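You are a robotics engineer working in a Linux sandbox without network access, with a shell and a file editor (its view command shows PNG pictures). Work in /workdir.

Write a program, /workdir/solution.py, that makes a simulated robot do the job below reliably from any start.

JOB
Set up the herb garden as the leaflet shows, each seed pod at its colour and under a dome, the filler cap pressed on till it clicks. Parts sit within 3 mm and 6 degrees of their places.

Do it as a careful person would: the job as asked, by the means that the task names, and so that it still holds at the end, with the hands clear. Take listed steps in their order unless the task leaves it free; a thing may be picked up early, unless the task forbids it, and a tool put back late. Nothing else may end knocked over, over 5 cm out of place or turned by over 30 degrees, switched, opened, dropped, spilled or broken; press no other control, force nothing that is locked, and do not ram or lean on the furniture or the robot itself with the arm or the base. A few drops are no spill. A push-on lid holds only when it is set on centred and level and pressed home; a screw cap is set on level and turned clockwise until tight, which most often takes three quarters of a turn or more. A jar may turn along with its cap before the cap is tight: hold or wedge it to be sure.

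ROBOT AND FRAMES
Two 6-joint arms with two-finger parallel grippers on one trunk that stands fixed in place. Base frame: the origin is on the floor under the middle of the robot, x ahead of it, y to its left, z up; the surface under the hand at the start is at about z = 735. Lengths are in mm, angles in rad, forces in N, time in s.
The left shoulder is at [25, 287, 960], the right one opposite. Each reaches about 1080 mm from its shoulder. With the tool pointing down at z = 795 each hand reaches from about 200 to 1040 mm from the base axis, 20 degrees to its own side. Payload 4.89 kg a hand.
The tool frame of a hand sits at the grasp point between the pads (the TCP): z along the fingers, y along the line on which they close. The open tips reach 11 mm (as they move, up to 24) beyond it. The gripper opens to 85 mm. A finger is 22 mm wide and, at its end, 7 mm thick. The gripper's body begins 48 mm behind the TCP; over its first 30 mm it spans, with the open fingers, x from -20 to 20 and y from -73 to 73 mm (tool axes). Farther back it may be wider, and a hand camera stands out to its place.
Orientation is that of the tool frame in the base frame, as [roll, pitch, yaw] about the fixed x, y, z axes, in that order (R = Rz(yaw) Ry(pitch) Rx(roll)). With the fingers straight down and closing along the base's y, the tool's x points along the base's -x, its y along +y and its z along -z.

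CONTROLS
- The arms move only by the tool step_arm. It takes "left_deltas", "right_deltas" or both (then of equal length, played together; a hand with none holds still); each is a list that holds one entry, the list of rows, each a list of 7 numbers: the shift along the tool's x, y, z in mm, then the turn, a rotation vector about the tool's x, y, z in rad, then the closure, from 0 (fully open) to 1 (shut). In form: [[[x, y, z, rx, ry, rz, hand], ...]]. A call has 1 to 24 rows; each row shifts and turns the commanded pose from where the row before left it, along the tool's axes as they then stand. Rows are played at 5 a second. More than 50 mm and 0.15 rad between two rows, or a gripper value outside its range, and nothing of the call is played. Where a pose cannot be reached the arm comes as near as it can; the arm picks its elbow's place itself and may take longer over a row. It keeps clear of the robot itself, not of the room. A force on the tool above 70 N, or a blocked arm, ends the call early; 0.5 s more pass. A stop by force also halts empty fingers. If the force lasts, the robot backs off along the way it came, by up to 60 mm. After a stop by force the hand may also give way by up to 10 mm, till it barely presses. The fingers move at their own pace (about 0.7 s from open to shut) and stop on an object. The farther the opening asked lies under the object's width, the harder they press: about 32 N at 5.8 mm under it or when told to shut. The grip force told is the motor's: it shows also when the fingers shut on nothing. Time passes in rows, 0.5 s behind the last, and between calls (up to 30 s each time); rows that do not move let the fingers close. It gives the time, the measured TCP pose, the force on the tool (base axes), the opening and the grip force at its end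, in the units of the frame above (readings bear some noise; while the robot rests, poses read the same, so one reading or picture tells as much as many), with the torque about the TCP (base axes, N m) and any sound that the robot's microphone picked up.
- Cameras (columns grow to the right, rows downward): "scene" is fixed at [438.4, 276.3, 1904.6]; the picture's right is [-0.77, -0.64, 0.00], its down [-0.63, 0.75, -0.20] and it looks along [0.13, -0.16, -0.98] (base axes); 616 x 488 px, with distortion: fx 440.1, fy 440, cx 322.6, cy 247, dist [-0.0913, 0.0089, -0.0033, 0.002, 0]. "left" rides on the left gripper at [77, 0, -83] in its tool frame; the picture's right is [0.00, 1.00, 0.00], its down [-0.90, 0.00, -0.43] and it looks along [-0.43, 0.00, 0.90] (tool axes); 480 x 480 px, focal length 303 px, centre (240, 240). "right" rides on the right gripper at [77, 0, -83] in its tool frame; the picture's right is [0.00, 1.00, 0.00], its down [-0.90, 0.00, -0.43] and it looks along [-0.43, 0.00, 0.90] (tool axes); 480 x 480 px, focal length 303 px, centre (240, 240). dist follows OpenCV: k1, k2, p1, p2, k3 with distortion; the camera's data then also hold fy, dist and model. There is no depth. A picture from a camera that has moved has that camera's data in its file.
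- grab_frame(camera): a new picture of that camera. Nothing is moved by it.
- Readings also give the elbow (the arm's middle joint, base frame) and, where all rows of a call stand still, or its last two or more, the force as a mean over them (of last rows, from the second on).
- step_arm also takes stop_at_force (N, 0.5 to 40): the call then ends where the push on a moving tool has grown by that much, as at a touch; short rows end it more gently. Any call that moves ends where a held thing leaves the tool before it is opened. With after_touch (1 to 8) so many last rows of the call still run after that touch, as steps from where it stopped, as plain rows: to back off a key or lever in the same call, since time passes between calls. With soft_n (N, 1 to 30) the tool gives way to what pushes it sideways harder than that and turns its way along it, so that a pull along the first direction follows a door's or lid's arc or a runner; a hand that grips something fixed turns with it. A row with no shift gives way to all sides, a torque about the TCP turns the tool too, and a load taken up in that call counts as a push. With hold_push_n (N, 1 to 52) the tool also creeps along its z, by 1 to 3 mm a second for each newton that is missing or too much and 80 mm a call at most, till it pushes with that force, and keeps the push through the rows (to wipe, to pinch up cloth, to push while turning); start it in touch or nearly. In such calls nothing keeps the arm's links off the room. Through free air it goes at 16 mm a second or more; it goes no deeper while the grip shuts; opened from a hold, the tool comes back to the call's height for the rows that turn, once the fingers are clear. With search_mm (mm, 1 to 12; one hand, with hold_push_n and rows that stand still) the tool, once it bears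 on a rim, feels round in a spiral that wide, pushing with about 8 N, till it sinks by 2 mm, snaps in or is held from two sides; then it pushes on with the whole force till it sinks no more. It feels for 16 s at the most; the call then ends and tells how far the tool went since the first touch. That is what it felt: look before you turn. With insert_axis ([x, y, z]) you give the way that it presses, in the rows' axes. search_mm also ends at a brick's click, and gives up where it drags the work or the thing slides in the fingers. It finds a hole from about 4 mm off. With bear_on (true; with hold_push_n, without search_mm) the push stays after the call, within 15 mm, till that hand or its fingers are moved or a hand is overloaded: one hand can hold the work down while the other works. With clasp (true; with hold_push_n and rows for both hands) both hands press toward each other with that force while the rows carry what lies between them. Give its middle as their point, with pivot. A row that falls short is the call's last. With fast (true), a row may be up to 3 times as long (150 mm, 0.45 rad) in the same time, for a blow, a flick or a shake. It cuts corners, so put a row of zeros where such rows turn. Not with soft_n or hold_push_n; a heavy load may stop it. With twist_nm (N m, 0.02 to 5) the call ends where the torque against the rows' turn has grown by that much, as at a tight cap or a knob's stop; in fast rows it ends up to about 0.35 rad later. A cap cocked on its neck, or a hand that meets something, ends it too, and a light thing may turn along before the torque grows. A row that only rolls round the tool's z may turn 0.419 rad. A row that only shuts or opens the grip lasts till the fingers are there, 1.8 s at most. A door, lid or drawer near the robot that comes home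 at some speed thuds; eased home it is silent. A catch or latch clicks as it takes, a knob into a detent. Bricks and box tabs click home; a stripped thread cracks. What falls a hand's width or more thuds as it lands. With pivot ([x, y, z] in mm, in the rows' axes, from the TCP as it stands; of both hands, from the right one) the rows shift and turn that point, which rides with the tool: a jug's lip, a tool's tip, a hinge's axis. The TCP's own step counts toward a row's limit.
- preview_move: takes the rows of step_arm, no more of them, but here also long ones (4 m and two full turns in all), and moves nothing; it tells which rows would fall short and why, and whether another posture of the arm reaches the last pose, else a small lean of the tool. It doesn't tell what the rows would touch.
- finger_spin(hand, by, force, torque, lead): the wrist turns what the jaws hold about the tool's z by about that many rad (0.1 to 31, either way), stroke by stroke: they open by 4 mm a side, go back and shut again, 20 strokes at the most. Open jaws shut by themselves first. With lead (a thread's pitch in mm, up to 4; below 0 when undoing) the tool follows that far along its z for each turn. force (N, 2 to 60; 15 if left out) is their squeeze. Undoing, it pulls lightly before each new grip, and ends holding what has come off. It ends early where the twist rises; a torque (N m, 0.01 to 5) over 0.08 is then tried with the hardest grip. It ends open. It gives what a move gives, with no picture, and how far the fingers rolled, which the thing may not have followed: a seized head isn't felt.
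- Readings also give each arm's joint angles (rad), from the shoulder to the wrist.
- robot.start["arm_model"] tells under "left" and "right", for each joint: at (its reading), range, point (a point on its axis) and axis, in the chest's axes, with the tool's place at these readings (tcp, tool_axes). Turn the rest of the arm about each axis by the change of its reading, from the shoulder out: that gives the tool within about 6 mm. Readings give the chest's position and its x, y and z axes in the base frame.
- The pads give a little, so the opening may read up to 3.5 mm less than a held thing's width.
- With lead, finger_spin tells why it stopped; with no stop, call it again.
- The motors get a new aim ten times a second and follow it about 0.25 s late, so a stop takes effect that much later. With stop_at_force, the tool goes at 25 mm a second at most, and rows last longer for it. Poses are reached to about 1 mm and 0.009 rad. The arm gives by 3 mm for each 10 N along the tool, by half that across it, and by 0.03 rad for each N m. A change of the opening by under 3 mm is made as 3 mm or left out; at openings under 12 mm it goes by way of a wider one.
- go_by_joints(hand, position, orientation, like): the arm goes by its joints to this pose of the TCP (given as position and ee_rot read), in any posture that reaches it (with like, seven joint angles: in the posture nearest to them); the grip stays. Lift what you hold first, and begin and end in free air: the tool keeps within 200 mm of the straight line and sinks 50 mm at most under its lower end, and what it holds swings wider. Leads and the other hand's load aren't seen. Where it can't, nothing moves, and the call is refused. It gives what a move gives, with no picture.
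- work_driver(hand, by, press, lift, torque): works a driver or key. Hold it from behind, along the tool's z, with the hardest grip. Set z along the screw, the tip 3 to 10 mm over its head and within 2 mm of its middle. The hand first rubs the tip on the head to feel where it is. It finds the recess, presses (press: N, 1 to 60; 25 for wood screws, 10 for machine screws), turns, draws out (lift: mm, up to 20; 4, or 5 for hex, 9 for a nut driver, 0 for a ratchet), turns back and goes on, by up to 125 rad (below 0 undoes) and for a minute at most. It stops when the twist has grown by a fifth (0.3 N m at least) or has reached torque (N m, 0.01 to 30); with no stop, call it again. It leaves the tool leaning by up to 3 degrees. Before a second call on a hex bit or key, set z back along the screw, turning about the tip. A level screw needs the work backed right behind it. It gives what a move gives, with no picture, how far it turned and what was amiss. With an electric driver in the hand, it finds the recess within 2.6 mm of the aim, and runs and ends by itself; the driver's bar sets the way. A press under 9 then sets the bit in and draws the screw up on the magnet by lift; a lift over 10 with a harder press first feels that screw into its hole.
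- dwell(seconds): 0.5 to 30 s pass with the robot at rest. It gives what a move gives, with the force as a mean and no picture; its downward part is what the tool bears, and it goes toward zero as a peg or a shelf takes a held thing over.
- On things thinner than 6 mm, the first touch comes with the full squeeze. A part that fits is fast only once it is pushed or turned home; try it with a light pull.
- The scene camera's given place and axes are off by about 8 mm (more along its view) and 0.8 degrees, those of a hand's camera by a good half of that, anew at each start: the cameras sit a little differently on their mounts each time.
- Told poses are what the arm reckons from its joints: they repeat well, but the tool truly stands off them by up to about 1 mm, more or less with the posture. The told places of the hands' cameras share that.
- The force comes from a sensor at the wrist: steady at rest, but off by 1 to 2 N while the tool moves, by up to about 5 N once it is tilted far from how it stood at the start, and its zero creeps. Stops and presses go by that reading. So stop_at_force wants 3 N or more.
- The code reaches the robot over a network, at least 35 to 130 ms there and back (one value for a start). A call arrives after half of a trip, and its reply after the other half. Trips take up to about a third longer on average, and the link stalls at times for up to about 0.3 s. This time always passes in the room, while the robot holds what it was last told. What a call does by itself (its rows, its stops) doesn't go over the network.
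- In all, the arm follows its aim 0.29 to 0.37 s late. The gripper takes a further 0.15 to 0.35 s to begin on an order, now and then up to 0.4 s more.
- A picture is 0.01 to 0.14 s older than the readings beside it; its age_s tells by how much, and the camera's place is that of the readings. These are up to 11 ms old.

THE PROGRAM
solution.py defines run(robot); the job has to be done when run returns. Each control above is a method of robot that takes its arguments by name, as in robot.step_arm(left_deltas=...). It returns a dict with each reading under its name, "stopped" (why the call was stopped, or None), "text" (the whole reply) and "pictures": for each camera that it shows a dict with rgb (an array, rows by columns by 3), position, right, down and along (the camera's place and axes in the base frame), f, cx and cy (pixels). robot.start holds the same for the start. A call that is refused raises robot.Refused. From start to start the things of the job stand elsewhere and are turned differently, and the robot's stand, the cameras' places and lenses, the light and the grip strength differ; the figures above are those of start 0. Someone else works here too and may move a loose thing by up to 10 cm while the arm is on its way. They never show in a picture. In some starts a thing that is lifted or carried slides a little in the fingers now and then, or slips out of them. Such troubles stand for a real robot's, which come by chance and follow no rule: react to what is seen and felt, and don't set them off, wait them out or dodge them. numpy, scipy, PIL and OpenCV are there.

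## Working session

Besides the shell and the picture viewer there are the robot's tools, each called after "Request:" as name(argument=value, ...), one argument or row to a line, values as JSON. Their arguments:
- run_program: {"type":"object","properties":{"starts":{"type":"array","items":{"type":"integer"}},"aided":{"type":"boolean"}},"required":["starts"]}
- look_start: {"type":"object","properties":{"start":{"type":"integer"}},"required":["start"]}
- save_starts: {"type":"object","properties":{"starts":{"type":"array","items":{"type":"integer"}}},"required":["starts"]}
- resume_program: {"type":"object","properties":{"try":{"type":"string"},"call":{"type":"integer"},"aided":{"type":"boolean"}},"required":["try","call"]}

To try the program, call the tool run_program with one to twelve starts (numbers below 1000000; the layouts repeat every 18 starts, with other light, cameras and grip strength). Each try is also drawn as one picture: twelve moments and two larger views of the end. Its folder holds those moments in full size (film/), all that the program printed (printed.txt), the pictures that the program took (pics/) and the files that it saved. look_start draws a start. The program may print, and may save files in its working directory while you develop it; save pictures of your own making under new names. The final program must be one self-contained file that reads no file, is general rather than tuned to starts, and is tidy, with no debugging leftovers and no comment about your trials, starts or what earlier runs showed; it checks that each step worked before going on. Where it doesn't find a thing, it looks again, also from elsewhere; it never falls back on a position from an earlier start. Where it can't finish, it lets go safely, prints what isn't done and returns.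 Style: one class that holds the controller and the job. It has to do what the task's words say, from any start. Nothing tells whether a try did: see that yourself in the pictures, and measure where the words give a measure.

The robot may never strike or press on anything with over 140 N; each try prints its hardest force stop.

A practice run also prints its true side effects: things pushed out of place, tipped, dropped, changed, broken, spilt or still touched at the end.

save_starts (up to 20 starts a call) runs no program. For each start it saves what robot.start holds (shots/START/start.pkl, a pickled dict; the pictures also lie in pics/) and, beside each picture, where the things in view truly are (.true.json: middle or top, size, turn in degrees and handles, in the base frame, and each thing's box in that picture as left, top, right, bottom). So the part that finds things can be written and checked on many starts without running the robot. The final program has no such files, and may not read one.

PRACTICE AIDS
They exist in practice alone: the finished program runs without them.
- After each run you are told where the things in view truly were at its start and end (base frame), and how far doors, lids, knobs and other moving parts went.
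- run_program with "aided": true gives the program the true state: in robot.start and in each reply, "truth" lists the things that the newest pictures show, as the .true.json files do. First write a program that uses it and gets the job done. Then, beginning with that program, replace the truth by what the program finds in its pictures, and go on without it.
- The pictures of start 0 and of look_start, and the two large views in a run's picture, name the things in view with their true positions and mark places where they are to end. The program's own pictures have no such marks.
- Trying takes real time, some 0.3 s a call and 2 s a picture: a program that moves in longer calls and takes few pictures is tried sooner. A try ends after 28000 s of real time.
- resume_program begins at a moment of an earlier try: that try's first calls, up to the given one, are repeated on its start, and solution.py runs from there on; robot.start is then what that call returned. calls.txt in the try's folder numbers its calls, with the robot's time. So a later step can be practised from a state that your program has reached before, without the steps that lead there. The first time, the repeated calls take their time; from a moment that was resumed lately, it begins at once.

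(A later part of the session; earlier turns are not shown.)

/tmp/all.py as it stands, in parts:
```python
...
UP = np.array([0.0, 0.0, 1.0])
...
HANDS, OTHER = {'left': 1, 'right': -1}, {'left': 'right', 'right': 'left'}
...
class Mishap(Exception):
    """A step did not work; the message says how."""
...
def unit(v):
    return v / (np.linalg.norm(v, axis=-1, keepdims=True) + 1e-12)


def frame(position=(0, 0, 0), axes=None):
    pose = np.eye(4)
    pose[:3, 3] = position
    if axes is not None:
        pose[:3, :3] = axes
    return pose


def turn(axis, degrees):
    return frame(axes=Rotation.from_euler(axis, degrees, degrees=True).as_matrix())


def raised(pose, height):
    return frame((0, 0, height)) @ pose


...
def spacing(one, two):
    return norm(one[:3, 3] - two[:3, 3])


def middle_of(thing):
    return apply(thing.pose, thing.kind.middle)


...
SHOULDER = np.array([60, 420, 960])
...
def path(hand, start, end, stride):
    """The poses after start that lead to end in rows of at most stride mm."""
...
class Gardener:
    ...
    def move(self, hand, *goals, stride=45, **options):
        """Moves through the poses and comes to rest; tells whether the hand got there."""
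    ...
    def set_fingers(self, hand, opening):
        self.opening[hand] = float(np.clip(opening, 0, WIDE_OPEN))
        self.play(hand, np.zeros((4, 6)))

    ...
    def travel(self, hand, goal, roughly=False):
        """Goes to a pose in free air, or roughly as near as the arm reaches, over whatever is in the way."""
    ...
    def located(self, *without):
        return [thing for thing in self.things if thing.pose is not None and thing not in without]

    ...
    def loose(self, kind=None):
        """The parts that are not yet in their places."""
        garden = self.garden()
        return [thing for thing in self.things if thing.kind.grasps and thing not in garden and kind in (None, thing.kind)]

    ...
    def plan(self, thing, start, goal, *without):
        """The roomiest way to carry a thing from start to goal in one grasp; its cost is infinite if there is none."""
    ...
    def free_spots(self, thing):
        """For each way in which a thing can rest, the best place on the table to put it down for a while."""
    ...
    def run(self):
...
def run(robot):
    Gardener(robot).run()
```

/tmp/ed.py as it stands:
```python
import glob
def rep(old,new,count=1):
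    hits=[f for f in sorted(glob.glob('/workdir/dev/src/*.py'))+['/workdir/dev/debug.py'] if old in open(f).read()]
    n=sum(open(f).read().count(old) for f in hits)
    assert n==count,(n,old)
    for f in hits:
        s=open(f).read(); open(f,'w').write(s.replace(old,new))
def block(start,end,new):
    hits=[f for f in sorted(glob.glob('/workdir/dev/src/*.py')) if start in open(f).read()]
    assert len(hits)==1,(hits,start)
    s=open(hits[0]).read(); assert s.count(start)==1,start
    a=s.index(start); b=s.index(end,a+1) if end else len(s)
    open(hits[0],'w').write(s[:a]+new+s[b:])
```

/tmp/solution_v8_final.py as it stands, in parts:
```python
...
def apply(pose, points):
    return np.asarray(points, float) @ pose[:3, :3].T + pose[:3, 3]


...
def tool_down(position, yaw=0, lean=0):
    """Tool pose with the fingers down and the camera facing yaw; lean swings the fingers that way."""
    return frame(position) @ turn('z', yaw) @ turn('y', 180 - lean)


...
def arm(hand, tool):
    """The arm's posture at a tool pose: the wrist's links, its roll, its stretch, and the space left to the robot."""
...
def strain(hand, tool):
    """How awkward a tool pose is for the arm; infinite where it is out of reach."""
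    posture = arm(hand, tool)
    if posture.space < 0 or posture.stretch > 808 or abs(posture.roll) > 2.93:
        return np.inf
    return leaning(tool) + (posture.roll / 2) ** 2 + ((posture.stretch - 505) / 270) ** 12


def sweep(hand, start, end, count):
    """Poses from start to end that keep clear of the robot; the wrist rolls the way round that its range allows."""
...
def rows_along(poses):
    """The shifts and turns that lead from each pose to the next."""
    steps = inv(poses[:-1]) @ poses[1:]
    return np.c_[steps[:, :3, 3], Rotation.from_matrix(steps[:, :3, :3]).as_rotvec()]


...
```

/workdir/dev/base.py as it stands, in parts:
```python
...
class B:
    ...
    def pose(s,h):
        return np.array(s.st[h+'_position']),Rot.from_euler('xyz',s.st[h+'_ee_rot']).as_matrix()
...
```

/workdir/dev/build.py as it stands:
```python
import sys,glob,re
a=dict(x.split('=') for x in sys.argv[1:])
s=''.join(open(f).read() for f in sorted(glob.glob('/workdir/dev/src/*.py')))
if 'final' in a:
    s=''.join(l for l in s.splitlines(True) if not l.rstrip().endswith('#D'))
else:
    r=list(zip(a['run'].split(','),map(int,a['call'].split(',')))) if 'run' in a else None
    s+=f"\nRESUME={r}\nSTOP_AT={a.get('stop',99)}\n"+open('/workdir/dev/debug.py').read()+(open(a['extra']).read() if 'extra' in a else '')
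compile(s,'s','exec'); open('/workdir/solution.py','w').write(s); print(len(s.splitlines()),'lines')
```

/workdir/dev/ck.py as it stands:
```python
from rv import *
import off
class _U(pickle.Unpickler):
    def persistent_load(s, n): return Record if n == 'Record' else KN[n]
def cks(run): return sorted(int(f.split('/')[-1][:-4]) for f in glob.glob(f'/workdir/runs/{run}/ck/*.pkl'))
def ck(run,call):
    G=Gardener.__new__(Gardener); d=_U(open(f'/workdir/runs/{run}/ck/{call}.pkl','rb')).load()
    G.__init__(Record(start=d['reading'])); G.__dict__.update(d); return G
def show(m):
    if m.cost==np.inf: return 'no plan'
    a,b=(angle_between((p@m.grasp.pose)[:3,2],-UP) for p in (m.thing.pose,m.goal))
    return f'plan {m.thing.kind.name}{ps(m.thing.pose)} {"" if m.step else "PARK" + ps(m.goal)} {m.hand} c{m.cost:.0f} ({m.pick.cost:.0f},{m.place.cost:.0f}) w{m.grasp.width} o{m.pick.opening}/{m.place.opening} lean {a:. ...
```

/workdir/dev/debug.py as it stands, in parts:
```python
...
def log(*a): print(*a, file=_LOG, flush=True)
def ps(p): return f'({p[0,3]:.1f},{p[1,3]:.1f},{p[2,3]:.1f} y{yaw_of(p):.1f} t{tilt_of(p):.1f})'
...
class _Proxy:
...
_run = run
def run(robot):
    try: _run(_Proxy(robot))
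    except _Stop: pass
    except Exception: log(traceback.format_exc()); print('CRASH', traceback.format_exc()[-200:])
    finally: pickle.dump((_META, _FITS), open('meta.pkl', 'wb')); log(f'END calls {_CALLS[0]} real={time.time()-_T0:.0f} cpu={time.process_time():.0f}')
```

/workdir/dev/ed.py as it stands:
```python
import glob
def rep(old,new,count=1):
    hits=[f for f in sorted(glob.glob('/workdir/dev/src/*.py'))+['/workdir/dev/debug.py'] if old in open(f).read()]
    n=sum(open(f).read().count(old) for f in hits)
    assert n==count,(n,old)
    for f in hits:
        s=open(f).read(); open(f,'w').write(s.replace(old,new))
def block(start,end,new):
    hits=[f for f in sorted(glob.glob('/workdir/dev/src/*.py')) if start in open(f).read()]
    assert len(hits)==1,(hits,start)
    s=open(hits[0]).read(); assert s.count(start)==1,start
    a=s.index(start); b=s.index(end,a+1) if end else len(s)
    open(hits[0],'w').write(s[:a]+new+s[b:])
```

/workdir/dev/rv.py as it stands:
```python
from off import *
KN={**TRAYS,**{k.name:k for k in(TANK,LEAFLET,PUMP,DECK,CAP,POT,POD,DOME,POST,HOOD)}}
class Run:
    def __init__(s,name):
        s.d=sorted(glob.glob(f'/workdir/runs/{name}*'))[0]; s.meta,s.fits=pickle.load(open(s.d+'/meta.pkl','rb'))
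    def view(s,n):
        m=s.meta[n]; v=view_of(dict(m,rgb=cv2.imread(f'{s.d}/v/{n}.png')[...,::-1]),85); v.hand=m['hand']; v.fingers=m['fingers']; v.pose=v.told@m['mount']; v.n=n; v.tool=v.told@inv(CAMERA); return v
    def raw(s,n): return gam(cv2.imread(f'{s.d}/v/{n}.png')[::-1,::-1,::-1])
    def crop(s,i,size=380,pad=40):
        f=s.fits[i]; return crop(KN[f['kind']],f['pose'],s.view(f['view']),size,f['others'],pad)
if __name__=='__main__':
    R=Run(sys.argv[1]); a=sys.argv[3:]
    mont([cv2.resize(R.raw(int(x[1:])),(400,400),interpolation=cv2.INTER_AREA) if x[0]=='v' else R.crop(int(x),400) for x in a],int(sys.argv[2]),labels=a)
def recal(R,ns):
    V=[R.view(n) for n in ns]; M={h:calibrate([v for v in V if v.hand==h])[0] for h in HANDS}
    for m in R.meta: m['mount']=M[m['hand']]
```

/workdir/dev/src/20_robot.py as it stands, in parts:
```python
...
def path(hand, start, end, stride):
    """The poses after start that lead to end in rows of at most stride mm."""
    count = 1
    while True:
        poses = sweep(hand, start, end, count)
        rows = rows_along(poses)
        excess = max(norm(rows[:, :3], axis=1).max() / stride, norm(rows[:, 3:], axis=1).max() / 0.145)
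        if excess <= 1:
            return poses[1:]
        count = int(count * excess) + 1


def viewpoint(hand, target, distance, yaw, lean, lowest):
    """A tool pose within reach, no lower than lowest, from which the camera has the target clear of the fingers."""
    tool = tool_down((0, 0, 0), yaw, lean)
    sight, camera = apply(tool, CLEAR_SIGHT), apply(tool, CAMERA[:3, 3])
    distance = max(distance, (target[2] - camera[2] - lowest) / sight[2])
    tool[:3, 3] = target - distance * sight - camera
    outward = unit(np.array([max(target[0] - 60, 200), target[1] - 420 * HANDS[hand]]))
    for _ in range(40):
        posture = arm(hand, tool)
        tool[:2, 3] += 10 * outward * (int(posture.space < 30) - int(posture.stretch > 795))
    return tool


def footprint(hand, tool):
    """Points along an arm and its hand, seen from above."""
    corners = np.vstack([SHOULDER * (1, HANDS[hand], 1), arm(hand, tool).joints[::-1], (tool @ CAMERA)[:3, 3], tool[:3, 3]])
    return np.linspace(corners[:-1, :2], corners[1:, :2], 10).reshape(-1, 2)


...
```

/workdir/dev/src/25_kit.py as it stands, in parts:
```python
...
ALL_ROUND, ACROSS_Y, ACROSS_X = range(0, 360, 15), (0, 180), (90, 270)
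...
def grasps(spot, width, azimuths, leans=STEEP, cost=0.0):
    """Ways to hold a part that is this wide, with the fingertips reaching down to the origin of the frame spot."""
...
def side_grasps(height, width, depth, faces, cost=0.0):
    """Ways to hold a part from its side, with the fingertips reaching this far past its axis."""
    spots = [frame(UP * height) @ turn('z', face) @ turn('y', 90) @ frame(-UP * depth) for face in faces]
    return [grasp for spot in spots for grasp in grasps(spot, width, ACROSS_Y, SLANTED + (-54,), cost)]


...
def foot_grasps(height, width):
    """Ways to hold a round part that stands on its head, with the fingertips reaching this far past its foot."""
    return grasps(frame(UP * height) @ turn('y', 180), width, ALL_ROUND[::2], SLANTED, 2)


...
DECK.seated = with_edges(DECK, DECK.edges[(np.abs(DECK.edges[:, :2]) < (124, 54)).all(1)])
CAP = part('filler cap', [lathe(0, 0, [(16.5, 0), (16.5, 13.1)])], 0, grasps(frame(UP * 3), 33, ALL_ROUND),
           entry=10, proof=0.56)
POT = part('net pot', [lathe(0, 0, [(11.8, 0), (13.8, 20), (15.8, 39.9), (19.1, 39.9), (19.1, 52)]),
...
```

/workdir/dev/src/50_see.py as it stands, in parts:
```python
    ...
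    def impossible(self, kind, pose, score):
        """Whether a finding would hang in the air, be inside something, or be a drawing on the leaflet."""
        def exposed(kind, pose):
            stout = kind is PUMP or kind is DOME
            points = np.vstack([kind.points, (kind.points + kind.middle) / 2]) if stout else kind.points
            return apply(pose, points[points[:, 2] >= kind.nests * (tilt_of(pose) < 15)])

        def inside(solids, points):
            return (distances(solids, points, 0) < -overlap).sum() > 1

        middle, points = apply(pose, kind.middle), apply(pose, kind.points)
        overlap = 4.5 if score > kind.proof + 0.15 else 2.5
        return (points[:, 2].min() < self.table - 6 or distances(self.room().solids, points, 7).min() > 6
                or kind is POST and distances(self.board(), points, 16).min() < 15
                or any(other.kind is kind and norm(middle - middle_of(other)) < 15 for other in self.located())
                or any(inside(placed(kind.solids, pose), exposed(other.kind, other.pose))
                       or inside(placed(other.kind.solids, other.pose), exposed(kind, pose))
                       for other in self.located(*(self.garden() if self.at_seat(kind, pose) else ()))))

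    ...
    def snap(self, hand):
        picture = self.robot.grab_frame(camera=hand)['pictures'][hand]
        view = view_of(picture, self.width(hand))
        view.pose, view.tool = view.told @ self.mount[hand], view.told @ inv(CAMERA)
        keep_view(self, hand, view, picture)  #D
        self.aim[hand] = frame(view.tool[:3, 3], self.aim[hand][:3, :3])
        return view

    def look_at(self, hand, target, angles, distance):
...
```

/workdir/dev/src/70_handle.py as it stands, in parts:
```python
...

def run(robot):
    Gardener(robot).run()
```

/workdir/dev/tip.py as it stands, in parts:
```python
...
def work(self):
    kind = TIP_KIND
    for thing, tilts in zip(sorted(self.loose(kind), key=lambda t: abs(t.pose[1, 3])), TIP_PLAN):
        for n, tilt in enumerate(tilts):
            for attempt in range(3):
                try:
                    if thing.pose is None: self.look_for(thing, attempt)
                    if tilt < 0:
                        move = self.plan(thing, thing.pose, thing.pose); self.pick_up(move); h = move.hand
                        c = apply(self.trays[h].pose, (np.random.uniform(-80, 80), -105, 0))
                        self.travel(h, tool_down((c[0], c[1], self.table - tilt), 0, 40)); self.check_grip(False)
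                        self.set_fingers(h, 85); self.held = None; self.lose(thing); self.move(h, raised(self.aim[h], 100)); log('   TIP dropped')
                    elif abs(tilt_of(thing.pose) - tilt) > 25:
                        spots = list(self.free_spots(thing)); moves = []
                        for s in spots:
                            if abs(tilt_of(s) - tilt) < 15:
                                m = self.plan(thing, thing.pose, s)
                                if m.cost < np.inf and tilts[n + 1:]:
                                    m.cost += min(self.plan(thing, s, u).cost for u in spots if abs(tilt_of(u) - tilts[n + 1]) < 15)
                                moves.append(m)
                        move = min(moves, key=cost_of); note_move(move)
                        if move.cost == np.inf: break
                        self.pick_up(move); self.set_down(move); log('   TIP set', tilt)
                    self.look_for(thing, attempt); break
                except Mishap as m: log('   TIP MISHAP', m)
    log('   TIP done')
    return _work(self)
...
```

```bash
cd /workdir/dev; cat > tp.sh <<'E'
#!/bin/bash
grep -E "TIP|found|plan|MISHAP|CRASH|touch|grip|heard" /workdir/runs/$1*/log.txt | sed -e 's/np.float64//g' -e 's/^ *//' | cut -c1-150 | head -${2:-60}
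E
chmod +x tp.sh; ./tp.sh 040
```

```text
plan dome(559.7,-335.8,775.3 y-178.2 t176.3) PARK(550.0,-58.0,755.9 y-0.0 t90.0) right c63 (10,12) w43 o59/59 lean 42/45
MISHAP the dome is not where it was
found dome (560.4,-330.3,775.8 y179.7 t175.9) 0.6
plan dome(560.4,-330.3,775.8 y179.7 t175.9) PARK(550.0,-58.0,755.9 y-0.0 t90.0) right c63 (10,12) w43 o59/59 lean 41/45
grip True 44.1 20.4 [-1.8  0.6  2.3]
touch 0.6 [-0.  -0.2] [-3.7  0.5  4.2] 44.1 20.5
found dome (555.9,-59.1,756.5 y-150.1 t90.4) 0.59
plan dome(555.9,-59.1,756.5 y-150.1 t90.4)  right c24 (11,13) w43 o59/59 lean 45/45
grip True 43.2 15.4 [2.6 0.7 0.2]
touch -0.8 [ 0.4 -1.3] [ 2.4  0.5 -2.2] 43.2 15.1
plan dome(559.6,-279.9,776.2 y178.4 t173.9) PARK(550.0,-58.0,755.9 y-118.9 t90.0) right c59 (9,12) w43 o59/59 lean 40/45
grip True 43.5 17.6 [ 1.6  0.3 -1.5]
touch -0.3 [0.3 0.3] [-3.   0.8  3.7] 43.2 16.0
found dome (549.0,-58.1,757.0 y-4.6 t90.2) 0.62
plan dome(549.0,-58.1,757.0 y-4.6 t90.2)  right c23 (11,12) w43 o59/59 lean 45/45
grip True 43.5 17.1 [ 2.8  0.6 -0.8]
touch -0.5 [0.2 0.7] [-2.8  0.6  3.5] 43.5 17.2
plan lamp post(566.6,460.0,739.1 y90.1 t0.0)  left c2 (1,1) w30 o46/46 lean 0/0
plan lamp post(566.6,460.0,739.1 y90.1 t0.0)  left c2 (1,1) w30 o46/46 lean 0/0
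grip True 30.0 34.3 [-0.4  1.1 -0.5]
touch 29.3 [-0.6 -0.3] [-0.3  3.2 -0.7] 30.0 35.5
touch -0.4 [0.8 0.3] [-0.7  4.9 -1.2] 30.0 35.5
```

```bash
cd /workdir/dev; sed -e 's/= KIND_/= POT/' -e 's/= PLAN_/= [(90,180),(-130,),(-110,),(-150,)]/' tip.py > tip1.py; python build.py run=034_start64,034_start53 call=127,121 stop=8 extra=tip1.py
```

```text
1865 lines
```

Request:
resume_program(
  try="034_start64",
  call=127,
  aided=true,
)

```text
start 64: the simulator could not run this start; take another
```

Request:
resume_program(
  try="034_start53",
  call=121,
  aided=true,
)

```text
start 53: the program ran to its end; ended at 1603 s after 371 calls; force stops 0; side effects: none; picture: runs/042_start53/film.png
truly, at the start (base frame, mm): herb garden tank middle [715.0, 25.0, 773.0], turned -88.0 degrees; water pump middle [546.0, 406.0, 761.0], turned 77.0 degrees; planting deck middle [774.0, 366.0, 751.0], turned -90.0 degrees; net pot middle [656.0, 471.0, 765.0], turned -90.0 degrees; basil seed pod middle [633.0, -324.0, 769.0], turned 102.0 degrees; sprouting dome middle [607.0, -167.0, 757.0], turned -90.0 degrees; net pot middle [657.0, 418.0, 765.0], turned -90.0 degrees; chives seed pod middle [669.0, -167.0, 769.0], turned -90.0 degrees; sprouting dome middle [571.0, -219.0, 757.0], turned -90.0 degrees; net pot middle [657.0, 365.0, 765.0], turned -90.0 degrees; dill seed pod middle [669.0, -272.0, 769.0], turned -90.0 degrees; sprouting dome middle [607.0, -272.0, 757.0], turned -90.0 degrees; net pot middle [657.0, 313.0, 765.0], turned -90.0 degrees; mint seed pod middle [758.0, -424.0, 765.0], turned 81.0 degrees; sprouting dome middle [571.0, -325.0, 757.0], turned -90.0 degrees; net pot middle [563.0, 254.0, 765.0], turned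 -74.0 degrees
truly, at the end (base frame, mm): herb garden tank middle [715.0, 25.0, 773.0], turned -88.0 degrees; planting deck middle [702.0, 25.0, 817.0], turned -88.0 degrees; net pot middle [690.0, 24.0, 797.0], turned -140.0 degrees; basil seed pod middle [633.0, -324.0, 769.0], turned 102.0 degrees; sprouting dome middle [607.0, -167.0, 757.0], turned -90.0 degrees; net pot middle [609.0, 451.0, 762.0], turned 11.0 degrees; chives seed pod middle [669.0, -167.0, 769.0], turned -90.0 degrees; sprouting dome middle [571.0, -219.0, 757.0], turned -90.0 degrees; net pot middle [688.0, 72.0, 797.0], turned 139.0 degrees; dill seed pod middle [669.0, -272.0, 769.0], turned -90.0 degrees; sprouting dome middle [607.0, -272.0, 757.0], turned -90.0 degrees; net pot middle [591.0, 483.0, 755.0], turned 179.0 degrees; mint seed pod middle [758.0, -424.0, 765.0], turned 81.0 degrees; sprouting dome middle [571.0, -325.0, 757.0], turned -90.0 degrees; net pot middle [549.0, 100.0, 761.0], turned -141.0 degrees; chilli seed pod middle [669.0, -220.0, 769.0], turned -90.0 degrees
Stopped: the fingers did not get hold of the net pot. Not done: net pot, net pot, net pot, seed pod, seed pod, seed pod, seed pod, seed pod, dome, dome, dome, dome, dome, lamp post, lamp hood
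```

```bash
cd /workdir/dev; ./tp.sh 041; echo; ./tp.sh 042
```

```text
plan net pot(349.4,180.4,739.7 y0.9 t0.0) PARK(604.4,260.0,746.9 y-80.1 t80.0) left c50 (9,11) w38 o54/54 lean 36/44
grip True 35.7 14.7 [ 0.5 -0.9  1.5]
touch 0.4 [0.1 0.8] [ 0.2  2.2 -0.5] 34.8 13.3
TIP set 90
found net pot (604.7,258.5,746.8 y-9.8 t81.3) 0.68
plan net pot(604.7,258.5,746.8 y-9.8 t81.3) PARK(630.0,260.0,787.0 y-150.0 t180.0) left c28 (12,16) w29 o45/45 lean 45/54
grip True 26.7 19.0 [-0.3 -1.1  0.1]
touch -0.0 [0.1 0.6] [0.1 1.9 0.3] 26.7 18.9
TIP set 180
found net pot (630.2,260.0,787.4 y179.0 t179.9) 0.71
grip True 36.0 18.1 [ 0.2  0.3 -0.1]

plan net pot(563.6,254.1,739.1 y-0.8 t0.0) PARK(550.0,94.4,746.9 y-90.0 t80.0) left c47 (7,12) w38 o54/54 lean 36/44
grip True 35.1 8.3 [-0.5  3.  -0.9]
touch -0.3 [ 0.3 -0.1] [-1.8  2.3  1.6] 35.1 8.2
TIP set 90
found net pot (553.6,93.7,746.3 y83.5 t81.3) 0.66
plan net pot(553.6,93.7,746.3 y83.5 t81.3) PARK(550.0,100.0,787.0 y-15.0 t180.0) left c27 (16,11) w29 o45/45 lean 54/45
grip True 26.7 10.5 [ 0.8 -0.6  0.2]
touch -0.0 [-0.3 -0.1] [-0.2 -1.5  1.7] 26.7 10.5
TIP set 180
found net pot (550.1,100.0,786.6 y179.4 t179.8) 0.67
grip True 36.0 11.7 [-0.3  0.9  0.4]
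TIP dropped
found net pot (600.5,432.3,750.5 y106.9 t81.4) 0.56
found lamp post (564.0,480.8,739.1 y86.5 t0.0) 0.53
grip True 36.0 12.8 [-1.   0.7  0. ]
TIP dropped
found net pot (596.1,423.8,750.1 y168.4 t81.0) 0.73
found net pot (595.3,449.8,750.4 y71.3 t81.3) 0.59
not found lamp post [('(515.7,513.0,763.9 y-6.5 t90.0)', (0.34)), ('(493.8,341.4,763.1 y-41.9 t89.0)', (0.33))]
grip True 35.1 9.5 [-0.6  0.2  0.1]
TIP dropped
found net pot (595.1,407.2,750.9 y176.6 t81.5) 0.68
not found net pot [('(577.2,466.7,774.1 y-33.5 t82.8)', (0.27)), ('(647.6,422.4,774.3 y149.7 t80.0)', (0.25))]
found lamp post (563.4,504.9,738.8 y81.2 t6.3) 0.55
TIP done
not found net pot [('(622.0,465.0,772.3 y-120.1 t83.0)', (0.32)), ('(649.9,429.6,774.9 y155.8 t81.2)', (0.26))]
not found net pot [('(694.7,142.6,819.1 y159.9 t83.1)', (0.38)), ('(704.2,140.9,815.0 y6.6 t77.3)', (0.37))]
not found net pot [('(698.7,-65.3,822.6 y179.2 t81.1)', (0.35)), ('(695.1,-67.0,759.6 y177.6 t79.1)', (0.35))]
not found net pot [('(702.1,-79.7,821.6 y-174.2 t82.0)', (0.4)), ('(689.3,-8.8,763.1 y-161.4 t83.8)', (0.39))]
not found net pot [('(622.0,464.7,769.1 y-122.7 t79.5)', (0.36)), ('(687.4,146.9,825.8 y-174.0 t81.8)', (0.33))]
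not found net pot [('(694.3,31.9,750.2 y177.8 t78.0)', (0.36)), ('(693.2,63.4,750.1 y-175.1 t76.7)', (0.32))]
not found net pot [('(665.8,-270.8,739.7 y0.3 t0.0)', (0.32)), ('(736.6,-351.9,766.9 y-89.2 t79.5)', (0.31))]
found net pot (702.1,-79.7,821.6 y-174.2 t82.0) 0.4
plan net pot(652.7,503.7,739.1 y-1.4 t0.0)  left c3 (1,2) w38 o54/54 lean 0/0
plan net pot(652.7,503.7,739.1 y-1.4 t0.0)  left c3 (1,2) w38 o54/54 lean 0/0
grip True 36.3 13.0 [-0.6  1.4 -0.7]
touch 1.0 [0.2 0. ] [-0.7 -0.3 -1.1] 36.3 12.8
plan net pot(595.1,407.2,750.9 y176.6 t81.5)  left c21 (9,13) w38 o54/54 lean 37/45
grip True 36.0 12.8 [-0.1 -1.6  0.1]
touch 0.5 [-0.3  0.6] [-1.4  2.3 -1.1] 36.0 12.7
plan net pot(702.1,-79.7,821.6 y-174.2 t82.0)  right c21 (8,13) w38 o54/54 lean 37/45
plan net pot(702.1,-79.7,821.6 y-174.2 t82.0)  right c21 (8,13) w38 o54/54 lean 37/45
MISHAP the net pot is not where it was
not found net pot [('(620.5,463.6,774.6 y51.1 t94.1)', (0.39)), ('(576.7,466.7,773.3 y-32.6 t81.5)', (0.29))]
not found net pot [('(697.2,127.3,818.2 y178.8 t78.0)', (0.38)), ('(577.7,383.5,752.9 y57.6 t84.5)', (0.3))]
not found net pot [('(689.9,73.2,862.6 y179.6 t178.3)', (0.47)), ('(691.4,25.2,862.5 y179.6 t178.8)', (0.44))]
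not found net pot [('(691.5,24.2,862.6 y179.8 t179.1)', (0.45)), ('(670.9,-271.7,739.7 y0.0 t0.0)', (0.36))]
not found net pot [('(690.5,72.2,862.6 y-179.7 t178.0)', (0.48)), ('(938.5,204.8,749.0 y94.8 t86.1)', (0.36))]
not found net pot [('(686.2,74.3,863.6 y-179.7 t175.6)', (0.45)), ('(687.2,21.0,863.1 y179.8 t173.9)', (0.43))]
not found net pot [('(698.6,-95.0,820.1 y-174.7 t79.3)', (0.43)), ('(670.4,-269.3,739.7 y-0.3 t0.0)', (0.32))]
found net pot (690.5,72.2,862.6 y-179.7 t178.0) 0.48
plan net pot(594.1,454.7,750.4 y70.4 t81.3) PARK(550.0,-45.6,746.9 y32.9 t80.0) left c43 (4,2) w52 o68/68 lean 12/10
plan net pot(594.1,454.7,750.4 y70.4 t81.3) PARK(550.0,-45.6,746.9 y32.9 t80.0) left c43 (4,2) w52 o68/68 lean 12/10
grip False 68.4 0.2 [-0.3  1.  -0.4]
MISHAP the fingers did not get hold of the net pot
found net pot (592.8,455.8,750.5 y85.6 t81.7) 0.53
plan net pot(592.8,455.8,750.5 y85.6 t81.7) PARK(550.0,-45.6,746.9 y32.9 t80.0) left c43 (4,2) w52 o68/68 lean 14/10
grip False 68.4 0.3 [-0.8  1.1 -0.7]
MISHAP the fingers did not get hold of the net pot
found net pot (590.8,457.1,750.4 y73.1 t81.5) 0.6
```

```bash
ls -la --time-style=full-iso /workdir/runs/04[0-2]*/log.txt /workdir/runs/03[7-9]*/log.txt | cut -c30-
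```

```text
0 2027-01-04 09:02:51.329070768 +0000 /workdir/runs/037_start64/log.txt
2 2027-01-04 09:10:42.896751584 +0000 /workdir/runs/038_start64/log.txt
2 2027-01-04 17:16:37.954179057 +0000 /workdir/runs/039_start53/log.txt
5 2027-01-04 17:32:05.042683848 +0000 /workdir/runs/040_start53/log.txt
9 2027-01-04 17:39:03.045948561 +0000 /workdir/runs/041_start64/log.txt
2 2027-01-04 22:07:45.897231393 +0000 /workdir/runs/042_start53/log.txt
```

```bash
cd /workdir/dev; cp /tmp/solution_v8_final.py ../solution.py; cat > hang.py <<'E'
from ck import *
import faulthandler; faulthandler.dump_traceback_later(25,exit=True)
G=ck('034_start64',127); h='left'
c=apply(G.trays[h].pose,(0,-105,0)); print(c)
for dx in (-80,0,80):
    c=apply(G.trays[h].pose,(dx,-105,0))
    goal=tool_down((c[0],c[1],865),0,40); a=arm(h,goal); print(dx,goal[:3,3],a.space,a.stretch,a.roll,strain(h,goal))
    start=tool_down((351,286,865),0,0)
    for count in (8,32,128,512):
        r=rows_along(sweep(h,start,goal,count)); print('  ',count,norm(r[:,:3],axis=1).max().round(1),norm(r[:,3:],axis=1).max().round(3))
E
timeout 60 python hang.py; grep -n "while" src/*.py
```

```text
[272.54 287.75 735.73]
-80 [274.11 367.74 865.  ] -205.0 0.0 0.7092801172769697 inf
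   8 99.1 0.242
   32 111.4 0.268
   128 113.6 0.274
   512 114.2 0.285
0 [272.54 287.75 865.  ] -205.0 0.0 0.02450440621295455 inf
   8 50.8 0.091
   32 59.5 0.024
   128 61.6 0.014
   512 61.2 0.013
80 [270.97 207.77 865.  ] -108.08626677963612 96.91373322036388 -0.5347266122298122 inf
   8 40.2 0.123
   32 11.8 0.038
   128 3.7 0.012
   512 1.2 0.004
src/20_robot.py:80:        while (posture := arm(hand, pose)).space < min(space, 70) - 1:
src/20_robot.py:96:    while True:
src/30_vision.py:316:    while len(points) and len(distinct) < count:
src/60_plan.py:79:        """For each way in which a thing can rest, the best place on the table to put it down for a while."""
src/70_handle.py:235:        while True:
```

```bash
cd /workdir/dev; cat > e.py <<'E'
from ed import *
rep('''    count = 1
    while True:
        poses = sweep''','''    count = 1
    while count < 400:
        poses = sweep''')
rep('''        count = int(count * excess) + 1
''','''        count = int(count * excess) + 1
    raise Mishap(f'the {hand} hand has no way there that keeps clear of the robot')


def within_reach(hand, tool, target):
    """The tool pose shifted along the line from the shoulder to a target till the arm is neither cramped nor stretched."""
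    outward = unit(np.array([max(target[0] - SHOULDER[0], 200), target[1] - SHOULDER[1] * HANDS[hand], 0]))
    for _ in range(40):
        posture = arm(hand, tool)
        tool = frame(10 * outward * (int(posture.space < 30) - int(posture.stretch > 795))) @ tool
    return tool
''')
block('''    outward = unit(np.array([max(target[0] - 60, 200)''','''

def footprint''','''    return within_reach(hand, tool, target)
''')
rep('''self.aim[hand][:3, :3])
        if spacing(self.aim[hand], rest) > 10:''','''self.aim[hand][:3, :3])
            rest = within_reach(hand, rest, rest[:3, 3])
        if spacing(self.aim[hand], rest) > 10:''')
rep('''        middle, points = apply(pose, kind.middle), apply(pose, kind.points)
        overlap''','''        cores, points = kind.solids[:, :3], apply(pose, kind.points)
        overlap''')
rep('''                or any(other.kind is kind and norm(middle - middle_of(other)) < 15 for other in self.located())
''','''                or any(other.kind is kind and norm(apply(pose, cores) - apply(other.pose, cores), axis=1).min() < 15
                       for other in self.located())
''')
rep('''def run(robot):
    try: _run(_Proxy(robot))''','''def run(robot):
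    import faulthandler; faulthandler.dump_traceback_later(2400, exit=True, file=_LOG)
    try: _run(_Proxy(robot))''')
rep('''    finally: pickle.dump((_META''','''    finally: faulthandler.cancel_dump_traceback_later(); pickle.dump((_META''')
E
python e.py; cat > hang.py <<'E'
from ck import *
import faulthandler; faulthandler.dump_traceback_later(200,exit=True)
t=time.time()
try: path('left',tool_down((351,286,865)),tool_down((274,367,865),0,40),32)
except Mishap as m: print(m,time.time()-t)
t=time.time()
try: path('left',tool_down((351,286,865)),tool_down((272,287,865),0,40),60)
except Mishap as m: print(m,time.time()-t)
rng=np.random.default_rng(0); worst=[]; bad=0
def rnd():
    while True:
        p=tool_down((rng.uniform(200,900),rng.uniform(-400,650),rng.uniform(750,1000)),rng.uniform(0,360),rng.uniform(0,57))@turn('z',rng.uniform(0,360))
        if strain('left',p)<np.inf and arm('left',p).space<80: return p
for i in range(250):
    a,b=rnd(),rnd(); lv=rng.uniform(750,1200); a2,b2=(raised(p,max(lv-p[2,3],0)) for p in (a,b)); t=time.time()
    try: worst.append((sum(len(path('left',u,v,32)) for u,v in ((a,a2),(a2,b2),(b2,b))),round(time.time()-t,1)))
    except Mishap: bad+=1; print('bad',ps(a),ps(b),round(lv),round(time.time()-t,1))
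print(sorted(worst)[-5:],bad)
E
timeout 250 python hang.py
```

```text
the left hand has no way there that keeps clear of the robot 0.43172335624694824
bad (207.0,-134.7,773.1 y3.7 t131.7) (227.2,-53.8,927.4 y-140.3 t129.4) 834 7.0
[(74, 0.2), (86, 0.6), (139, 0.3), (168, 10.3), (342, 10.6)] 1
```

```bash
cd /workdir/dev; python - <<'E'
s=open('tip.py').read()
s=s.replace("self.travel(h, tool_down((c[0], c[1], self.table - tilt), 0, 40))","self.travel(h, frame((*c[:2], self.table - tilt), self.aim[h][:3, :3]))")
s=s.replace("c = apply(self.trays[h].pose, (np.random.uniform(-80, 80), -105, 0))","c = self.aim[h][:3, 3] + 0.45 * (self.tank.pose[:3, 3] - self.aim[h][:3, 3])")
s=s.replace("self.set_fingers(h, 85)","self.set_fingers(h, move.grasp.width + 9)")
open('tip.py','w').write(s)
E
sed -e 's/= KIND_/= POT/' -e 's/= PLAN_/= [(90,180),(-170,)]/' tip.py > tip1.py; python build.py run=034_start64,034_start53 call=127,121 stop=8 extra=tip1.py
```

```text
1874 lines
```

Request:
resume_program(
  try="034_start64",
  call=127,
  aided=true,
)

```text
start 64: the program ran to its end; ended at 667 s after 169 calls; force stops 0; side effects: none; picture: runs/043_start64/film.png
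truly, at the start (base frame, mm): herb garden tank middle [411.0, -22.0, 773.0], turned -89.0 degrees; water pump middle [255.0, 325.0, 761.0], turned -79.0 degrees; planting deck middle [468.0, 283.0, 751.0], turned -91.0 degrees; net pot middle [354.0, 392.0, 765.0], turned -91.0 degrees; basil seed pod middle [370.0, -383.0, 769.0], turned -88.0 degrees; sprouting dome middle [303.0, -226.0, 757.0], turned -88.0 degrees; net pot middle [353.0, 339.0, 765.0], turned -91.0 degrees; chives seed pod middle [365.0, -224.0, 769.0], turned -88.0 degrees; sprouting dome middle [269.0, -280.0, 757.0], turned -88.0 degrees; net pot middle [351.0, 286.0, 765.0], turned -91.0 degrees; dill seed pod middle [401.0, -322.0, 769.0], turned -83.0 degrees; sprouting dome middle [307.0, -332.0, 757.0], turned -88.0 degrees; net pot middle [279.0, 249.0, 765.0], turned -80.0 degrees; mint seed pod middle [372.0, -435.0, 769.0], turned -88.0 degrees; sprouting dome middle [272.0, -386.0, 757.0], turned -88.0 degrees; net pot middle [349.0, 180.0, 765.0], turned -91.0 degrees
truly, at the end (base frame, mm): herb garden tank middle [411.0, -22.0, 773.0], turned -89.0 degrees; planting deck middle [399.0, -22.0, 817.0], turned -89.0 degrees; net pot middle [386.0, 25.0, 797.0], turned -167.0 degrees; basil seed pod middle [370.0, -383.0, 769.0], turned -88.0 degrees; sprouting dome middle [303.0, -226.0, 757.0], turned -88.0 degrees; net pot middle [387.0, -22.0, 797.0], turned -46.0 degrees; chives seed pod middle [365.0, -224.0, 769.0], turned -88.0 degrees; sprouting dome middle [269.0, -280.0, 757.0], turned -88.0 degrees; net pot middle [385.0, 73.0, 797.0], turned -132.0 degrees; dill seed pod middle [401.0, -322.0, 769.0], turned -83.0 degrees; sprouting dome middle [307.0, -332.0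, 757.0], turned -88.0 degrees; net pot middle [388.0, -71.0, 797.0], turned -103.0 degrees; mint seed pod middle [372.0, -435.0, 769.0], turned -88.0 degrees; sprouting dome middle [272.0, -386.0, 757.0], turned -88.0 degrees; net pot middle [389.0, -118.0, 797.0], turned -167.0 degrees; chilli seed pod middle [367.0, -277.0, 769.0], turned -88.0 degrees
```

```bash
cd /workdir/dev; ./tp.sh 043
```

```text
plan net pot(349.4,180.4,739.7 y0.9 t0.0) PARK(604.4,260.0,746.9 y-80.1 t80.0) left c50 (9,11) w38 o54/54 lean 36/44
grip True 35.1 14.6 [ 0.4 -0.7 -1.6]
touch 0.3 [0.3 0.4] [-0.2  2.  -0.5] 34.8 13.2
TIP set 90
found net pot (603.1,256.9,746.7 y9.1 t81.4) 0.66
plan net pot(603.1,256.9,746.7 y9.1 t81.4) PARK(630.0,260.0,787.0 y-150.0 t180.0) left c28 (12,16) w29 o45/45 lean 45/54
grip True 26.7 15.4 [ 0.5 -1.3 -0.3]
touch 0.0 [-0.2  0.7] [-0.1  2.3  0.9] 26.7 15.5
TIP set 180
found net pot (630.5,260.4,787.2 y-178.0 t180.0) 0.68
grip True 36.0 18.3 [ 0.3  0.4 -0.7]
heard 182 thud
TIP dropped
found net pot (331.7,127.6,735.0 y-0.0 t0.0) 0.79
TIP done
plan net pot(353.2,338.6,739.7 y0.0 t0.0)  left c5 (2,3) w38 o54/54 lean 12/12
plan net pot(353.2,338.6,739.7 y0.0 t0.0)  left c5 (2,3) w38 o54/54 lean 12/12
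grip True 35.7 16.1 [ 0.4 -0.1 -0.7]
touch 0.7 [-0.   0.7] [-0.1  0.4 -0.2] 35.7 14.9
plan net pot(354.5,391.2,739.7 y-0.7 t0.0)  left c4 (2,3) w38 o54/54 lean 12/12
grip True 34.8 14.7 [-0.1  0.3  0.6]
touch 0.9 [1.2 0.5] [ 0.6 -0.3 -0.8] 34.8 14.8
plan net pot(331.7,127.6,735.0 y-0.0 t0.0)  left c3 (1,2) w38 o54/54 lean 0/0
grip True 35.7 18.0 [-0.6  0.3  2.4]
touch 0.4 [ 1.3 -0.2] [ 0.4 -0.4 -0.3] 35.7 18.3
plan net pot(351.9,285.8,739.7 y-1.3 t0.0)  left c4 (1,3) w38 o54/54 lean 12/12
grip True 35.1 16.1 [0.3 0.2 0. ]
touch 1.0 [0.3 0.4] [ 0.3  0.1 -0.9] 34.8 15.1
plan net pot(630.5,260.4,787.2 y-178.0 t180.0) PARK(655.6,260.0,746.9 y57.1 t80.0) left c65 (11,19) w29 o45/45 lean 45/57
grip True 26.7 17.9 [ 0.3 -1.5 -1. ]
touch -0.4 [ 0.9 -0.1] [0.1 1.8 0.2] 26.4 18.4
found net pot (657.2,265.8,746.9 y170.4 t79.6) 0.73
plan net pot(657.2,265.8,746.9 y170.4 t79.6)  left c20 (11,9) w38 o54/54 lean 44/36
grip True 34.8 12.6 [ 0.6 -1.3 -0.9]
touch 1.9 [-0.1 -0.4] [ 1.   0.9 -2. ] 34.8 13.7
```

```bash
cd /workdir/runs; grep -H "slipped out" */log.txt | cut -c1-100; echo; for d in 023* 032* 036*; do n=$(grep -c -i -E "thud|left the tool" $d/calls.txt); [ "$n" != 0 ] && echo $d $n; done; head -3 036_start69/calls.txt | cut -c1-200; ls -d */ | wc -l; grep -l "step 19" */log.txt | wc -l; grep "== step [0-3] " 034_start64/log.txt 034_start53/log.txt | cut -c1-80
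```

```text
011_start0/log.txt:   MISHAP the pump slipped out of the fingers
012_start9/log.txt:   MISHAP the pump slipped out of the fingers
013_start3/log.txt:   MISHAP the net pot slipped out of the fingers
013_start4/log.txt:   MISHAP the pump slipped out of the fingers
015_start19/log.txt:   MISHAP the net pot slipped out of the fingers
015_start19/log.txt:   MISHAP the lamp hood slipped out of the fingers
018_start27/log.txt:   MISHAP the pump slipped out of the fingers
019_start32/log.txt:   MISHAP the pump slipped out of the fingers
021_start45/log.txt:   MISHAP the pump slipped out of the fingers
028_start156/log.txt:   MISHAP the dome slipped out of the fingers
028_start170/log.txt:   MISHAP the deck slipped out of the fingers

1 1.5 s step_arm
2 3.2 s step_arm
3 5.8 s step_arm
148
62
034_start64/log.txt:== step 0 pump call 0 t=0 real=0 cpu=0
034_start64/log.txt:== step 0 pump call 36 t=69 real=83 cpu=40
034_start64/log.txt:== step 0 pump call 48 t=125 real=121 cpu=43
034_start64/log.txt:== step 0 pump call 54 t=140 real=132 cpu=44
034_start64/log.txt:== step 1 deck call 71 t=173 real=164 cpu=45
034_start64/log.txt:== step 1 deck call 78 t=190 real=175 cpu=46
034_start64/log.txt:== step 2 filler cap call 94 t=221 real=205 cpu=47
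034_start64/log.txt:== step 2 filler cap call 100 t=233 real=216 cpu=49
034_start64/log.txt:== step 3 net pot call 127 t=284 real=267 cpu=50
034_start64/log.txt:== step 3 net pot call 133 t=295 real=276 cpu=52
034_start53/log.txt:== step 0 pump call 0 t=0 real=0 cpu=0
034_start53/log.txt:== step 0 pump call 36 t=68 real=75 cpu=31
034_start53/log.txt:== step 0 pump call 43 t=113 real=101 cpu=33
034_start53/log.txt:== step 1 deck call 60 t=145 real=134 cpu=34
034_start53/log.txt:== step 1 deck call 66 t=158 real=143 cpu=35
034_start53/log.txt:== step 2 filler cap call 86 t=191 real=179 cpu=37
034_start53/log.txt:== step 2 filler cap call 92 t=203 real=189 cpu=39
034_start53/log.txt:== step 3 net pot call 121 t=255 real=244 cpu=40
034_start53/log.txt:== step 3 net pot call 127 t=266 real=253 cpu=42
```

```bash
cd /workdir/dev; rm -rf /tmp/src_v9; cp -r src /tmp/src_v9; cat > e.py <<'E'
from ed import *
rep('''0, grasps(frame(UP * 3), 33, ALL_ROUND),
           entry=10, proof=0.56)''','''0,
           grasps(frame(UP * 3), 33, ALL_ROUND) + side_grasps(6.5, 33, 7, ACROSS_Y) + foot_grasps(11, 33),
           [turn('y', 90), turn('y', 180)], entry=10, proof=0.56)''')
E
python e.py; sed -e 's/= KIND_/= CAP/' -e 's/= PLAN_/= [(90,180)]/' tip.py > tip1.py; python build.py run=034_start64,034_start53 call=94,86 stop=3 extra=tip1.py
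```

```text
1875 lines
```

Request:
resume_program(
  try="034_start53",
  call=86,
  aided=true,
)

```text
start 53: the program ran to its end; ended at 258 s after 34 calls; force stops 0; side effects: none; picture: runs/044_start53/film.png
truly, at the start (base frame, mm): herb garden tank middle [715.0, 25.0, 773.0], turned -88.0 degrees; water pump middle [546.0, 406.0, 761.0], turned 77.0 degrees; planting deck middle [774.0, 366.0, 751.0], turned -90.0 degrees; net pot middle [656.0, 471.0, 765.0], turned -90.0 degrees; basil seed pod middle [633.0, -324.0, 769.0], turned 102.0 degrees; sprouting dome middle [607.0, -167.0, 757.0], turned -90.0 degrees; net pot middle [657.0, 418.0, 765.0], turned -90.0 degrees; chives seed pod middle [669.0, -167.0, 769.0], turned -90.0 degrees; sprouting dome middle [571.0, -219.0, 757.0], turned -90.0 degrees; net pot middle [657.0, 365.0, 765.0], turned -90.0 degrees; dill seed pod middle [669.0, -272.0, 769.0], turned -90.0 degrees; sprouting dome middle [607.0, -272.0, 757.0], turned -90.0 degrees; net pot middle [657.0, 313.0, 765.0], turned -90.0 degrees; mint seed pod middle [758.0, -424.0, 765.0], turned 81.0 degrees; sprouting dome middle [571.0, -325.0, 757.0], turned -90.0 degrees; net pot middle [563.0, 254.0, 765.0], turned -74.0 degrees
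truly, at the end (base frame, mm): herb garden tank middle [715.0, 25.0, 773.0], turned -88.0 degrees; water pump middle [733.0, 26.0, 766.0], turned 92.0 degrees; planting deck middle [702.0, 24.0, 817.0], turned -88.0 degrees; net pot middle [656.0, 471.0, 765.0], turned -90.0 degrees; basil seed pod middle [633.0, -324.0, 769.0], turned 102.0 degrees; sprouting dome middle [607.0, -167.0, 757.0], turned -90.0 degrees; net pot middle [657.0, 418.0, 765.0], turned -90.0 degrees; chives seed pod middle [669.0, -167.0, 769.0], turned -90.0 degrees; sprouting dome middle [571.0, -219.0, 757.0], turned -90.0 degrees; net pot middle [657.0, 365.0, 765.0], turned -90.0 degrees; dill seed pod middle [669.0, -272.0, 769.0], turned -90.0 degrees; sprouting dome middle [607.0, -272.0, 757.0], turned -90.0 degrees; net pot middle [657.0, 313.0, 765.0], turned -90.0 degrees; mint seed pod middle [758.0, -424.0, 765.0], turned 81.0 degrees; sprouting dome middle [571.0, -325.0, 757.0], turned -90.0 degrees; net pot middle [563.0, 254.0, 765.0], turned -74.0 degrees
```

```bash
cd /workdir/dev; ./tp.sh 044; cat rv.py
```

```text
no plan
no plan
TIP done
plan filler cap(541.1,310.0,739.1 y1.5 t0.0)  left c11 (8,4) w33 o49/49 lean 24/24
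plan filler cap(541.1,310.0,739.1 y1.5 t0.0)  left c11 (8,3) w33 o49/49 lean 24/23
grip True 32.7 34.9 [ 1.  -0.1  1.2]
touch 1.9 [-0. -0.] [-0.2 -0.4  1.3] 32.7 35.3
heard 117 snap
from off import *
KN={**TRAYS,**{k.name:k for k in(TANK,LEAFLET,PUMP,DECK,CAP,POT,POD,DOME,POST,HOOD)}}
class Run:
    def __init__(s,name):
        s.d=sorted(glob.glob(f'/workdir/runs/{name}*'))[0]; s.meta,s.fits=pickle.load(open(s.d+'/meta.pkl','rb'))
    def view(s,n):
        m=s.meta[n]; v=view_of(dict(m,rgb=cv2.imread(f'{s.d}/v/{n}.png')[...,::-1]),85); v.hand=m['hand']; v.fingers=m['fingers']; v.pose=v.told@m['mount']; v.n=n; v.tool=v.told@inv(CAMERA); return v
    def raw(s,n): return gam(cv2.imread(f'{s.d}/v/{n}.png')[::-1,::-1,::-1])
    def crop(s,i,size=380,pad=40):
        f=s.fits[i]; return crop(KN[f['kind']],f['pose'],s.view(f['view']),size,f['others'],pad)
if __name__=='__main__':
    R=Run(sys.argv[1]); a=sys.argv[3:]
    mont([cv2.resize(R.raw(int(x[1:])),(400,400),interpolation=cv2.INTER_AREA) if x[0]=='v' else R.crop(int(x),400) for x in a],int(sys.argv[2]),labels=a)
def recal(R,ns):
    V=[R.view(n) for n in ns]; M={h:calibrate([v for v in V if v.hand==h])[0] for h in HANDS}
    for m in R.meta: m['mount']=M[m['hand']]
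```

```bash
cd /workdir/dev; sed -i 's/elif abs(tilt_of(thing.pose) - tilt) > 25:/elif abs(tilt_of(thing.pose) - tilt) > 25 or tilt == 0:/' tip.py; sed -e 's/= KIND_/= CAP/' -e 's/= PLAN_/= [(0,90,180)]/' tip.py > tip1.py; python build.py run=034_start64,034_start53 call=94,86 stop=3 extra=tip1.py
cat > inv.py <<'E'
from ck import *
G=ck('034_start53',86); th=G.loose(CAP)[0]; S=list(G.free_spots(th))
for a in S: print(ps(a),[min(round(G.plan(th,a,b).cost,0),999) for b in S])
E
timeout 200 python inv.py | sed 's/np.float64//g'
```

```text
1875 lines
(543.5,120.0,751.5 y0.0 t90.0) [(1.0), (1.0), (2.0), (3.0), (3.0), (2.0), (2.0), (1.0), (27.0), 999]
(545.4,115.4,751.5 y45.0 t90.0) [(1.0), (2.0), (2.0), (3.0), (3.0), (3.0), (2.0), (2.0), (27.0), 999]
(550.0,133.4,751.5 y90.0 t90.0) [(4.0), (3.0), (2.0), (2.0), (2.0), (2.0), (2.0), (3.0), (27.0), 999]
(554.6,115.4,751.5 y135.0 t90.0) [(3.0), (2.0), (2.0), (1.0), (1.0), (2.0), (2.0), (3.0), 999, 999]
(556.5,120.0,751.5 y180.0 t90.0) [(3.0), (2.0), (2.0), (1.0), (1.0), (1.0), (2.0), (3.0), 999, 999]
(554.6,124.6,751.5 y-135.0 t90.0) [(3.0), (3.0), (2.0), (2.0), (1.0), (2.0), (2.0), (3.0), 999, 999]
(550.0,146.6,751.5 y-90.0 t90.0) [(2.0), (2.0), (2.0), (3.0), (4.0), (3.0), (2.0), (2.0), 999, 999]
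(545.4,124.6,751.5 y-45.0 t90.0) [(1.0), (2.0), (2.0), (3.0), (3.0), (2.0), (2.0), (1.0), (27.0), 999]
(550.0,120.0,748.1 y180.0 t180.0) [(27.0), (27.0), (27.0), 999, 999, 999, 999, (27.0), (6.0), 999]
(550.0,120.0,735.0 y0.0 t0.0) [999, 999, 999, 999, 999, 999, 999, 999, 999, (3.0)]
```

```bash
cd /workdir/dev; cat > e.py <<'E'
from ed import *
rep('''grasps(frame(UP * 3), 33, ALL_ROUND) + side_grasps(6.5, 33, 7, ACROSS_Y) + foot_grasps(11, 33),
           [turn''','''grasps(frame(UP * 3), 33, ALL_ROUND) + grasps(frame(UP * 2), 33, ALL_ROUND[::2], (-45, 45), 8)
           + side_grasps(6.5, 33, 7, ACROSS_Y) + foot_grasps(11, 33), [turn''')
E
python e.py; python build.py run=034_start64,034_start53 call=94,86 stop=3 extra=tip1.py;  timeout 200 python inv.py | sed 's/np.float64//g' | tail -1
```

```text
1875 lines
(550.0,120.0,735.0 y0.0 t0.0) [999, 999, 999, (33.0), (33.0), (33.0), (33.0), 999, 999, (3.0)]
```

Request:
resume_program(
  try="034_start53",
  call=86,
  aided=true,
)

```text
start 53: the program ran to its end; ended at 307 s after 57 calls; force stops 0; side effects: none; picture: runs/045_start53/film.png
truly, at the start (base frame, mm): herb garden tank middle [715.0, 25.0, 773.0], turned -88.0 degrees; water pump middle [546.0, 406.0, 761.0], turned 77.0 degrees; planting deck middle [774.0, 366.0, 751.0], turned -90.0 degrees; net pot middle [656.0, 471.0, 765.0], turned -90.0 degrees; basil seed pod middle [633.0, -324.0, 769.0], turned 102.0 degrees; sprouting dome middle [607.0, -167.0, 757.0], turned -90.0 degrees; net pot middle [657.0, 418.0, 765.0], turned -90.0 degrees; chives seed pod middle [669.0, -167.0, 769.0], turned -90.0 degrees; sprouting dome middle [571.0, -219.0, 757.0], turned -90.0 degrees; net pot middle [657.0, 365.0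, 765.0], turned -90.0 degrees; dill seed pod middle [669.0, -272.0, 769.0], turned -90.0 degrees; sprouting dome middle [607.0, -272.0, 757.0], turned -90.0 degrees; net pot middle [657.0, 313.0, 765.0], turned -90.0 degrees; mint seed pod middle [758.0, -424.0, 765.0], turned 81.0 degrees; sprouting dome middle [571.0, -325.0, 757.0], turned -90.0 degrees; net pot middle [563.0, 254.0, 765.0], turned -74.0 degrees
truly, at the end (base frame, mm): herb garden tank middle [715.0, 25.0, 773.0], turned -88.0 degrees; water pump middle [733.0, 26.0, 766.0], turned 92.0 degrees; planting deck middle [702.0, 25.0, 817.0], turned -88.0 degrees; net pot middle [656.0, 471.0, 765.0], turned -90.0 degrees; basil seed pod middle [633.0, -324.0, 769.0], turned 102.0 degrees; sprouting dome middle [607.0, -167.0, 757.0], turned -90.0 degrees; net pot middle [657.0, 418.0, 765.0], turned -90.0 degrees; chives seed pod middle [669.0, -167.0, 769.0], turned -90.0 degrees; sprouting dome middle [571.0, -219.0, 757.0], turned -90.0 degrees; net pot middle [657.0, 365.0, 765.0], turned -90.0 degrees; dill seed pod middle [669.0, -272.0, 769.0], turned -90.0 degrees; sprouting dome middle [607.0, -272.0, 757.0], turned -90.0 degrees; net pot middle [657.0, 313.0, 765.0], turned -90.0 degrees; mint seed pod middle [758.0, -424.0, 765.0], turned 81.0 degrees; sprouting dome middle [571.0, -325.0, 757.0], turned -90.0 degrees; net pot middle [563.0, 254.0, 765.0], turned -74.0 degrees
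```

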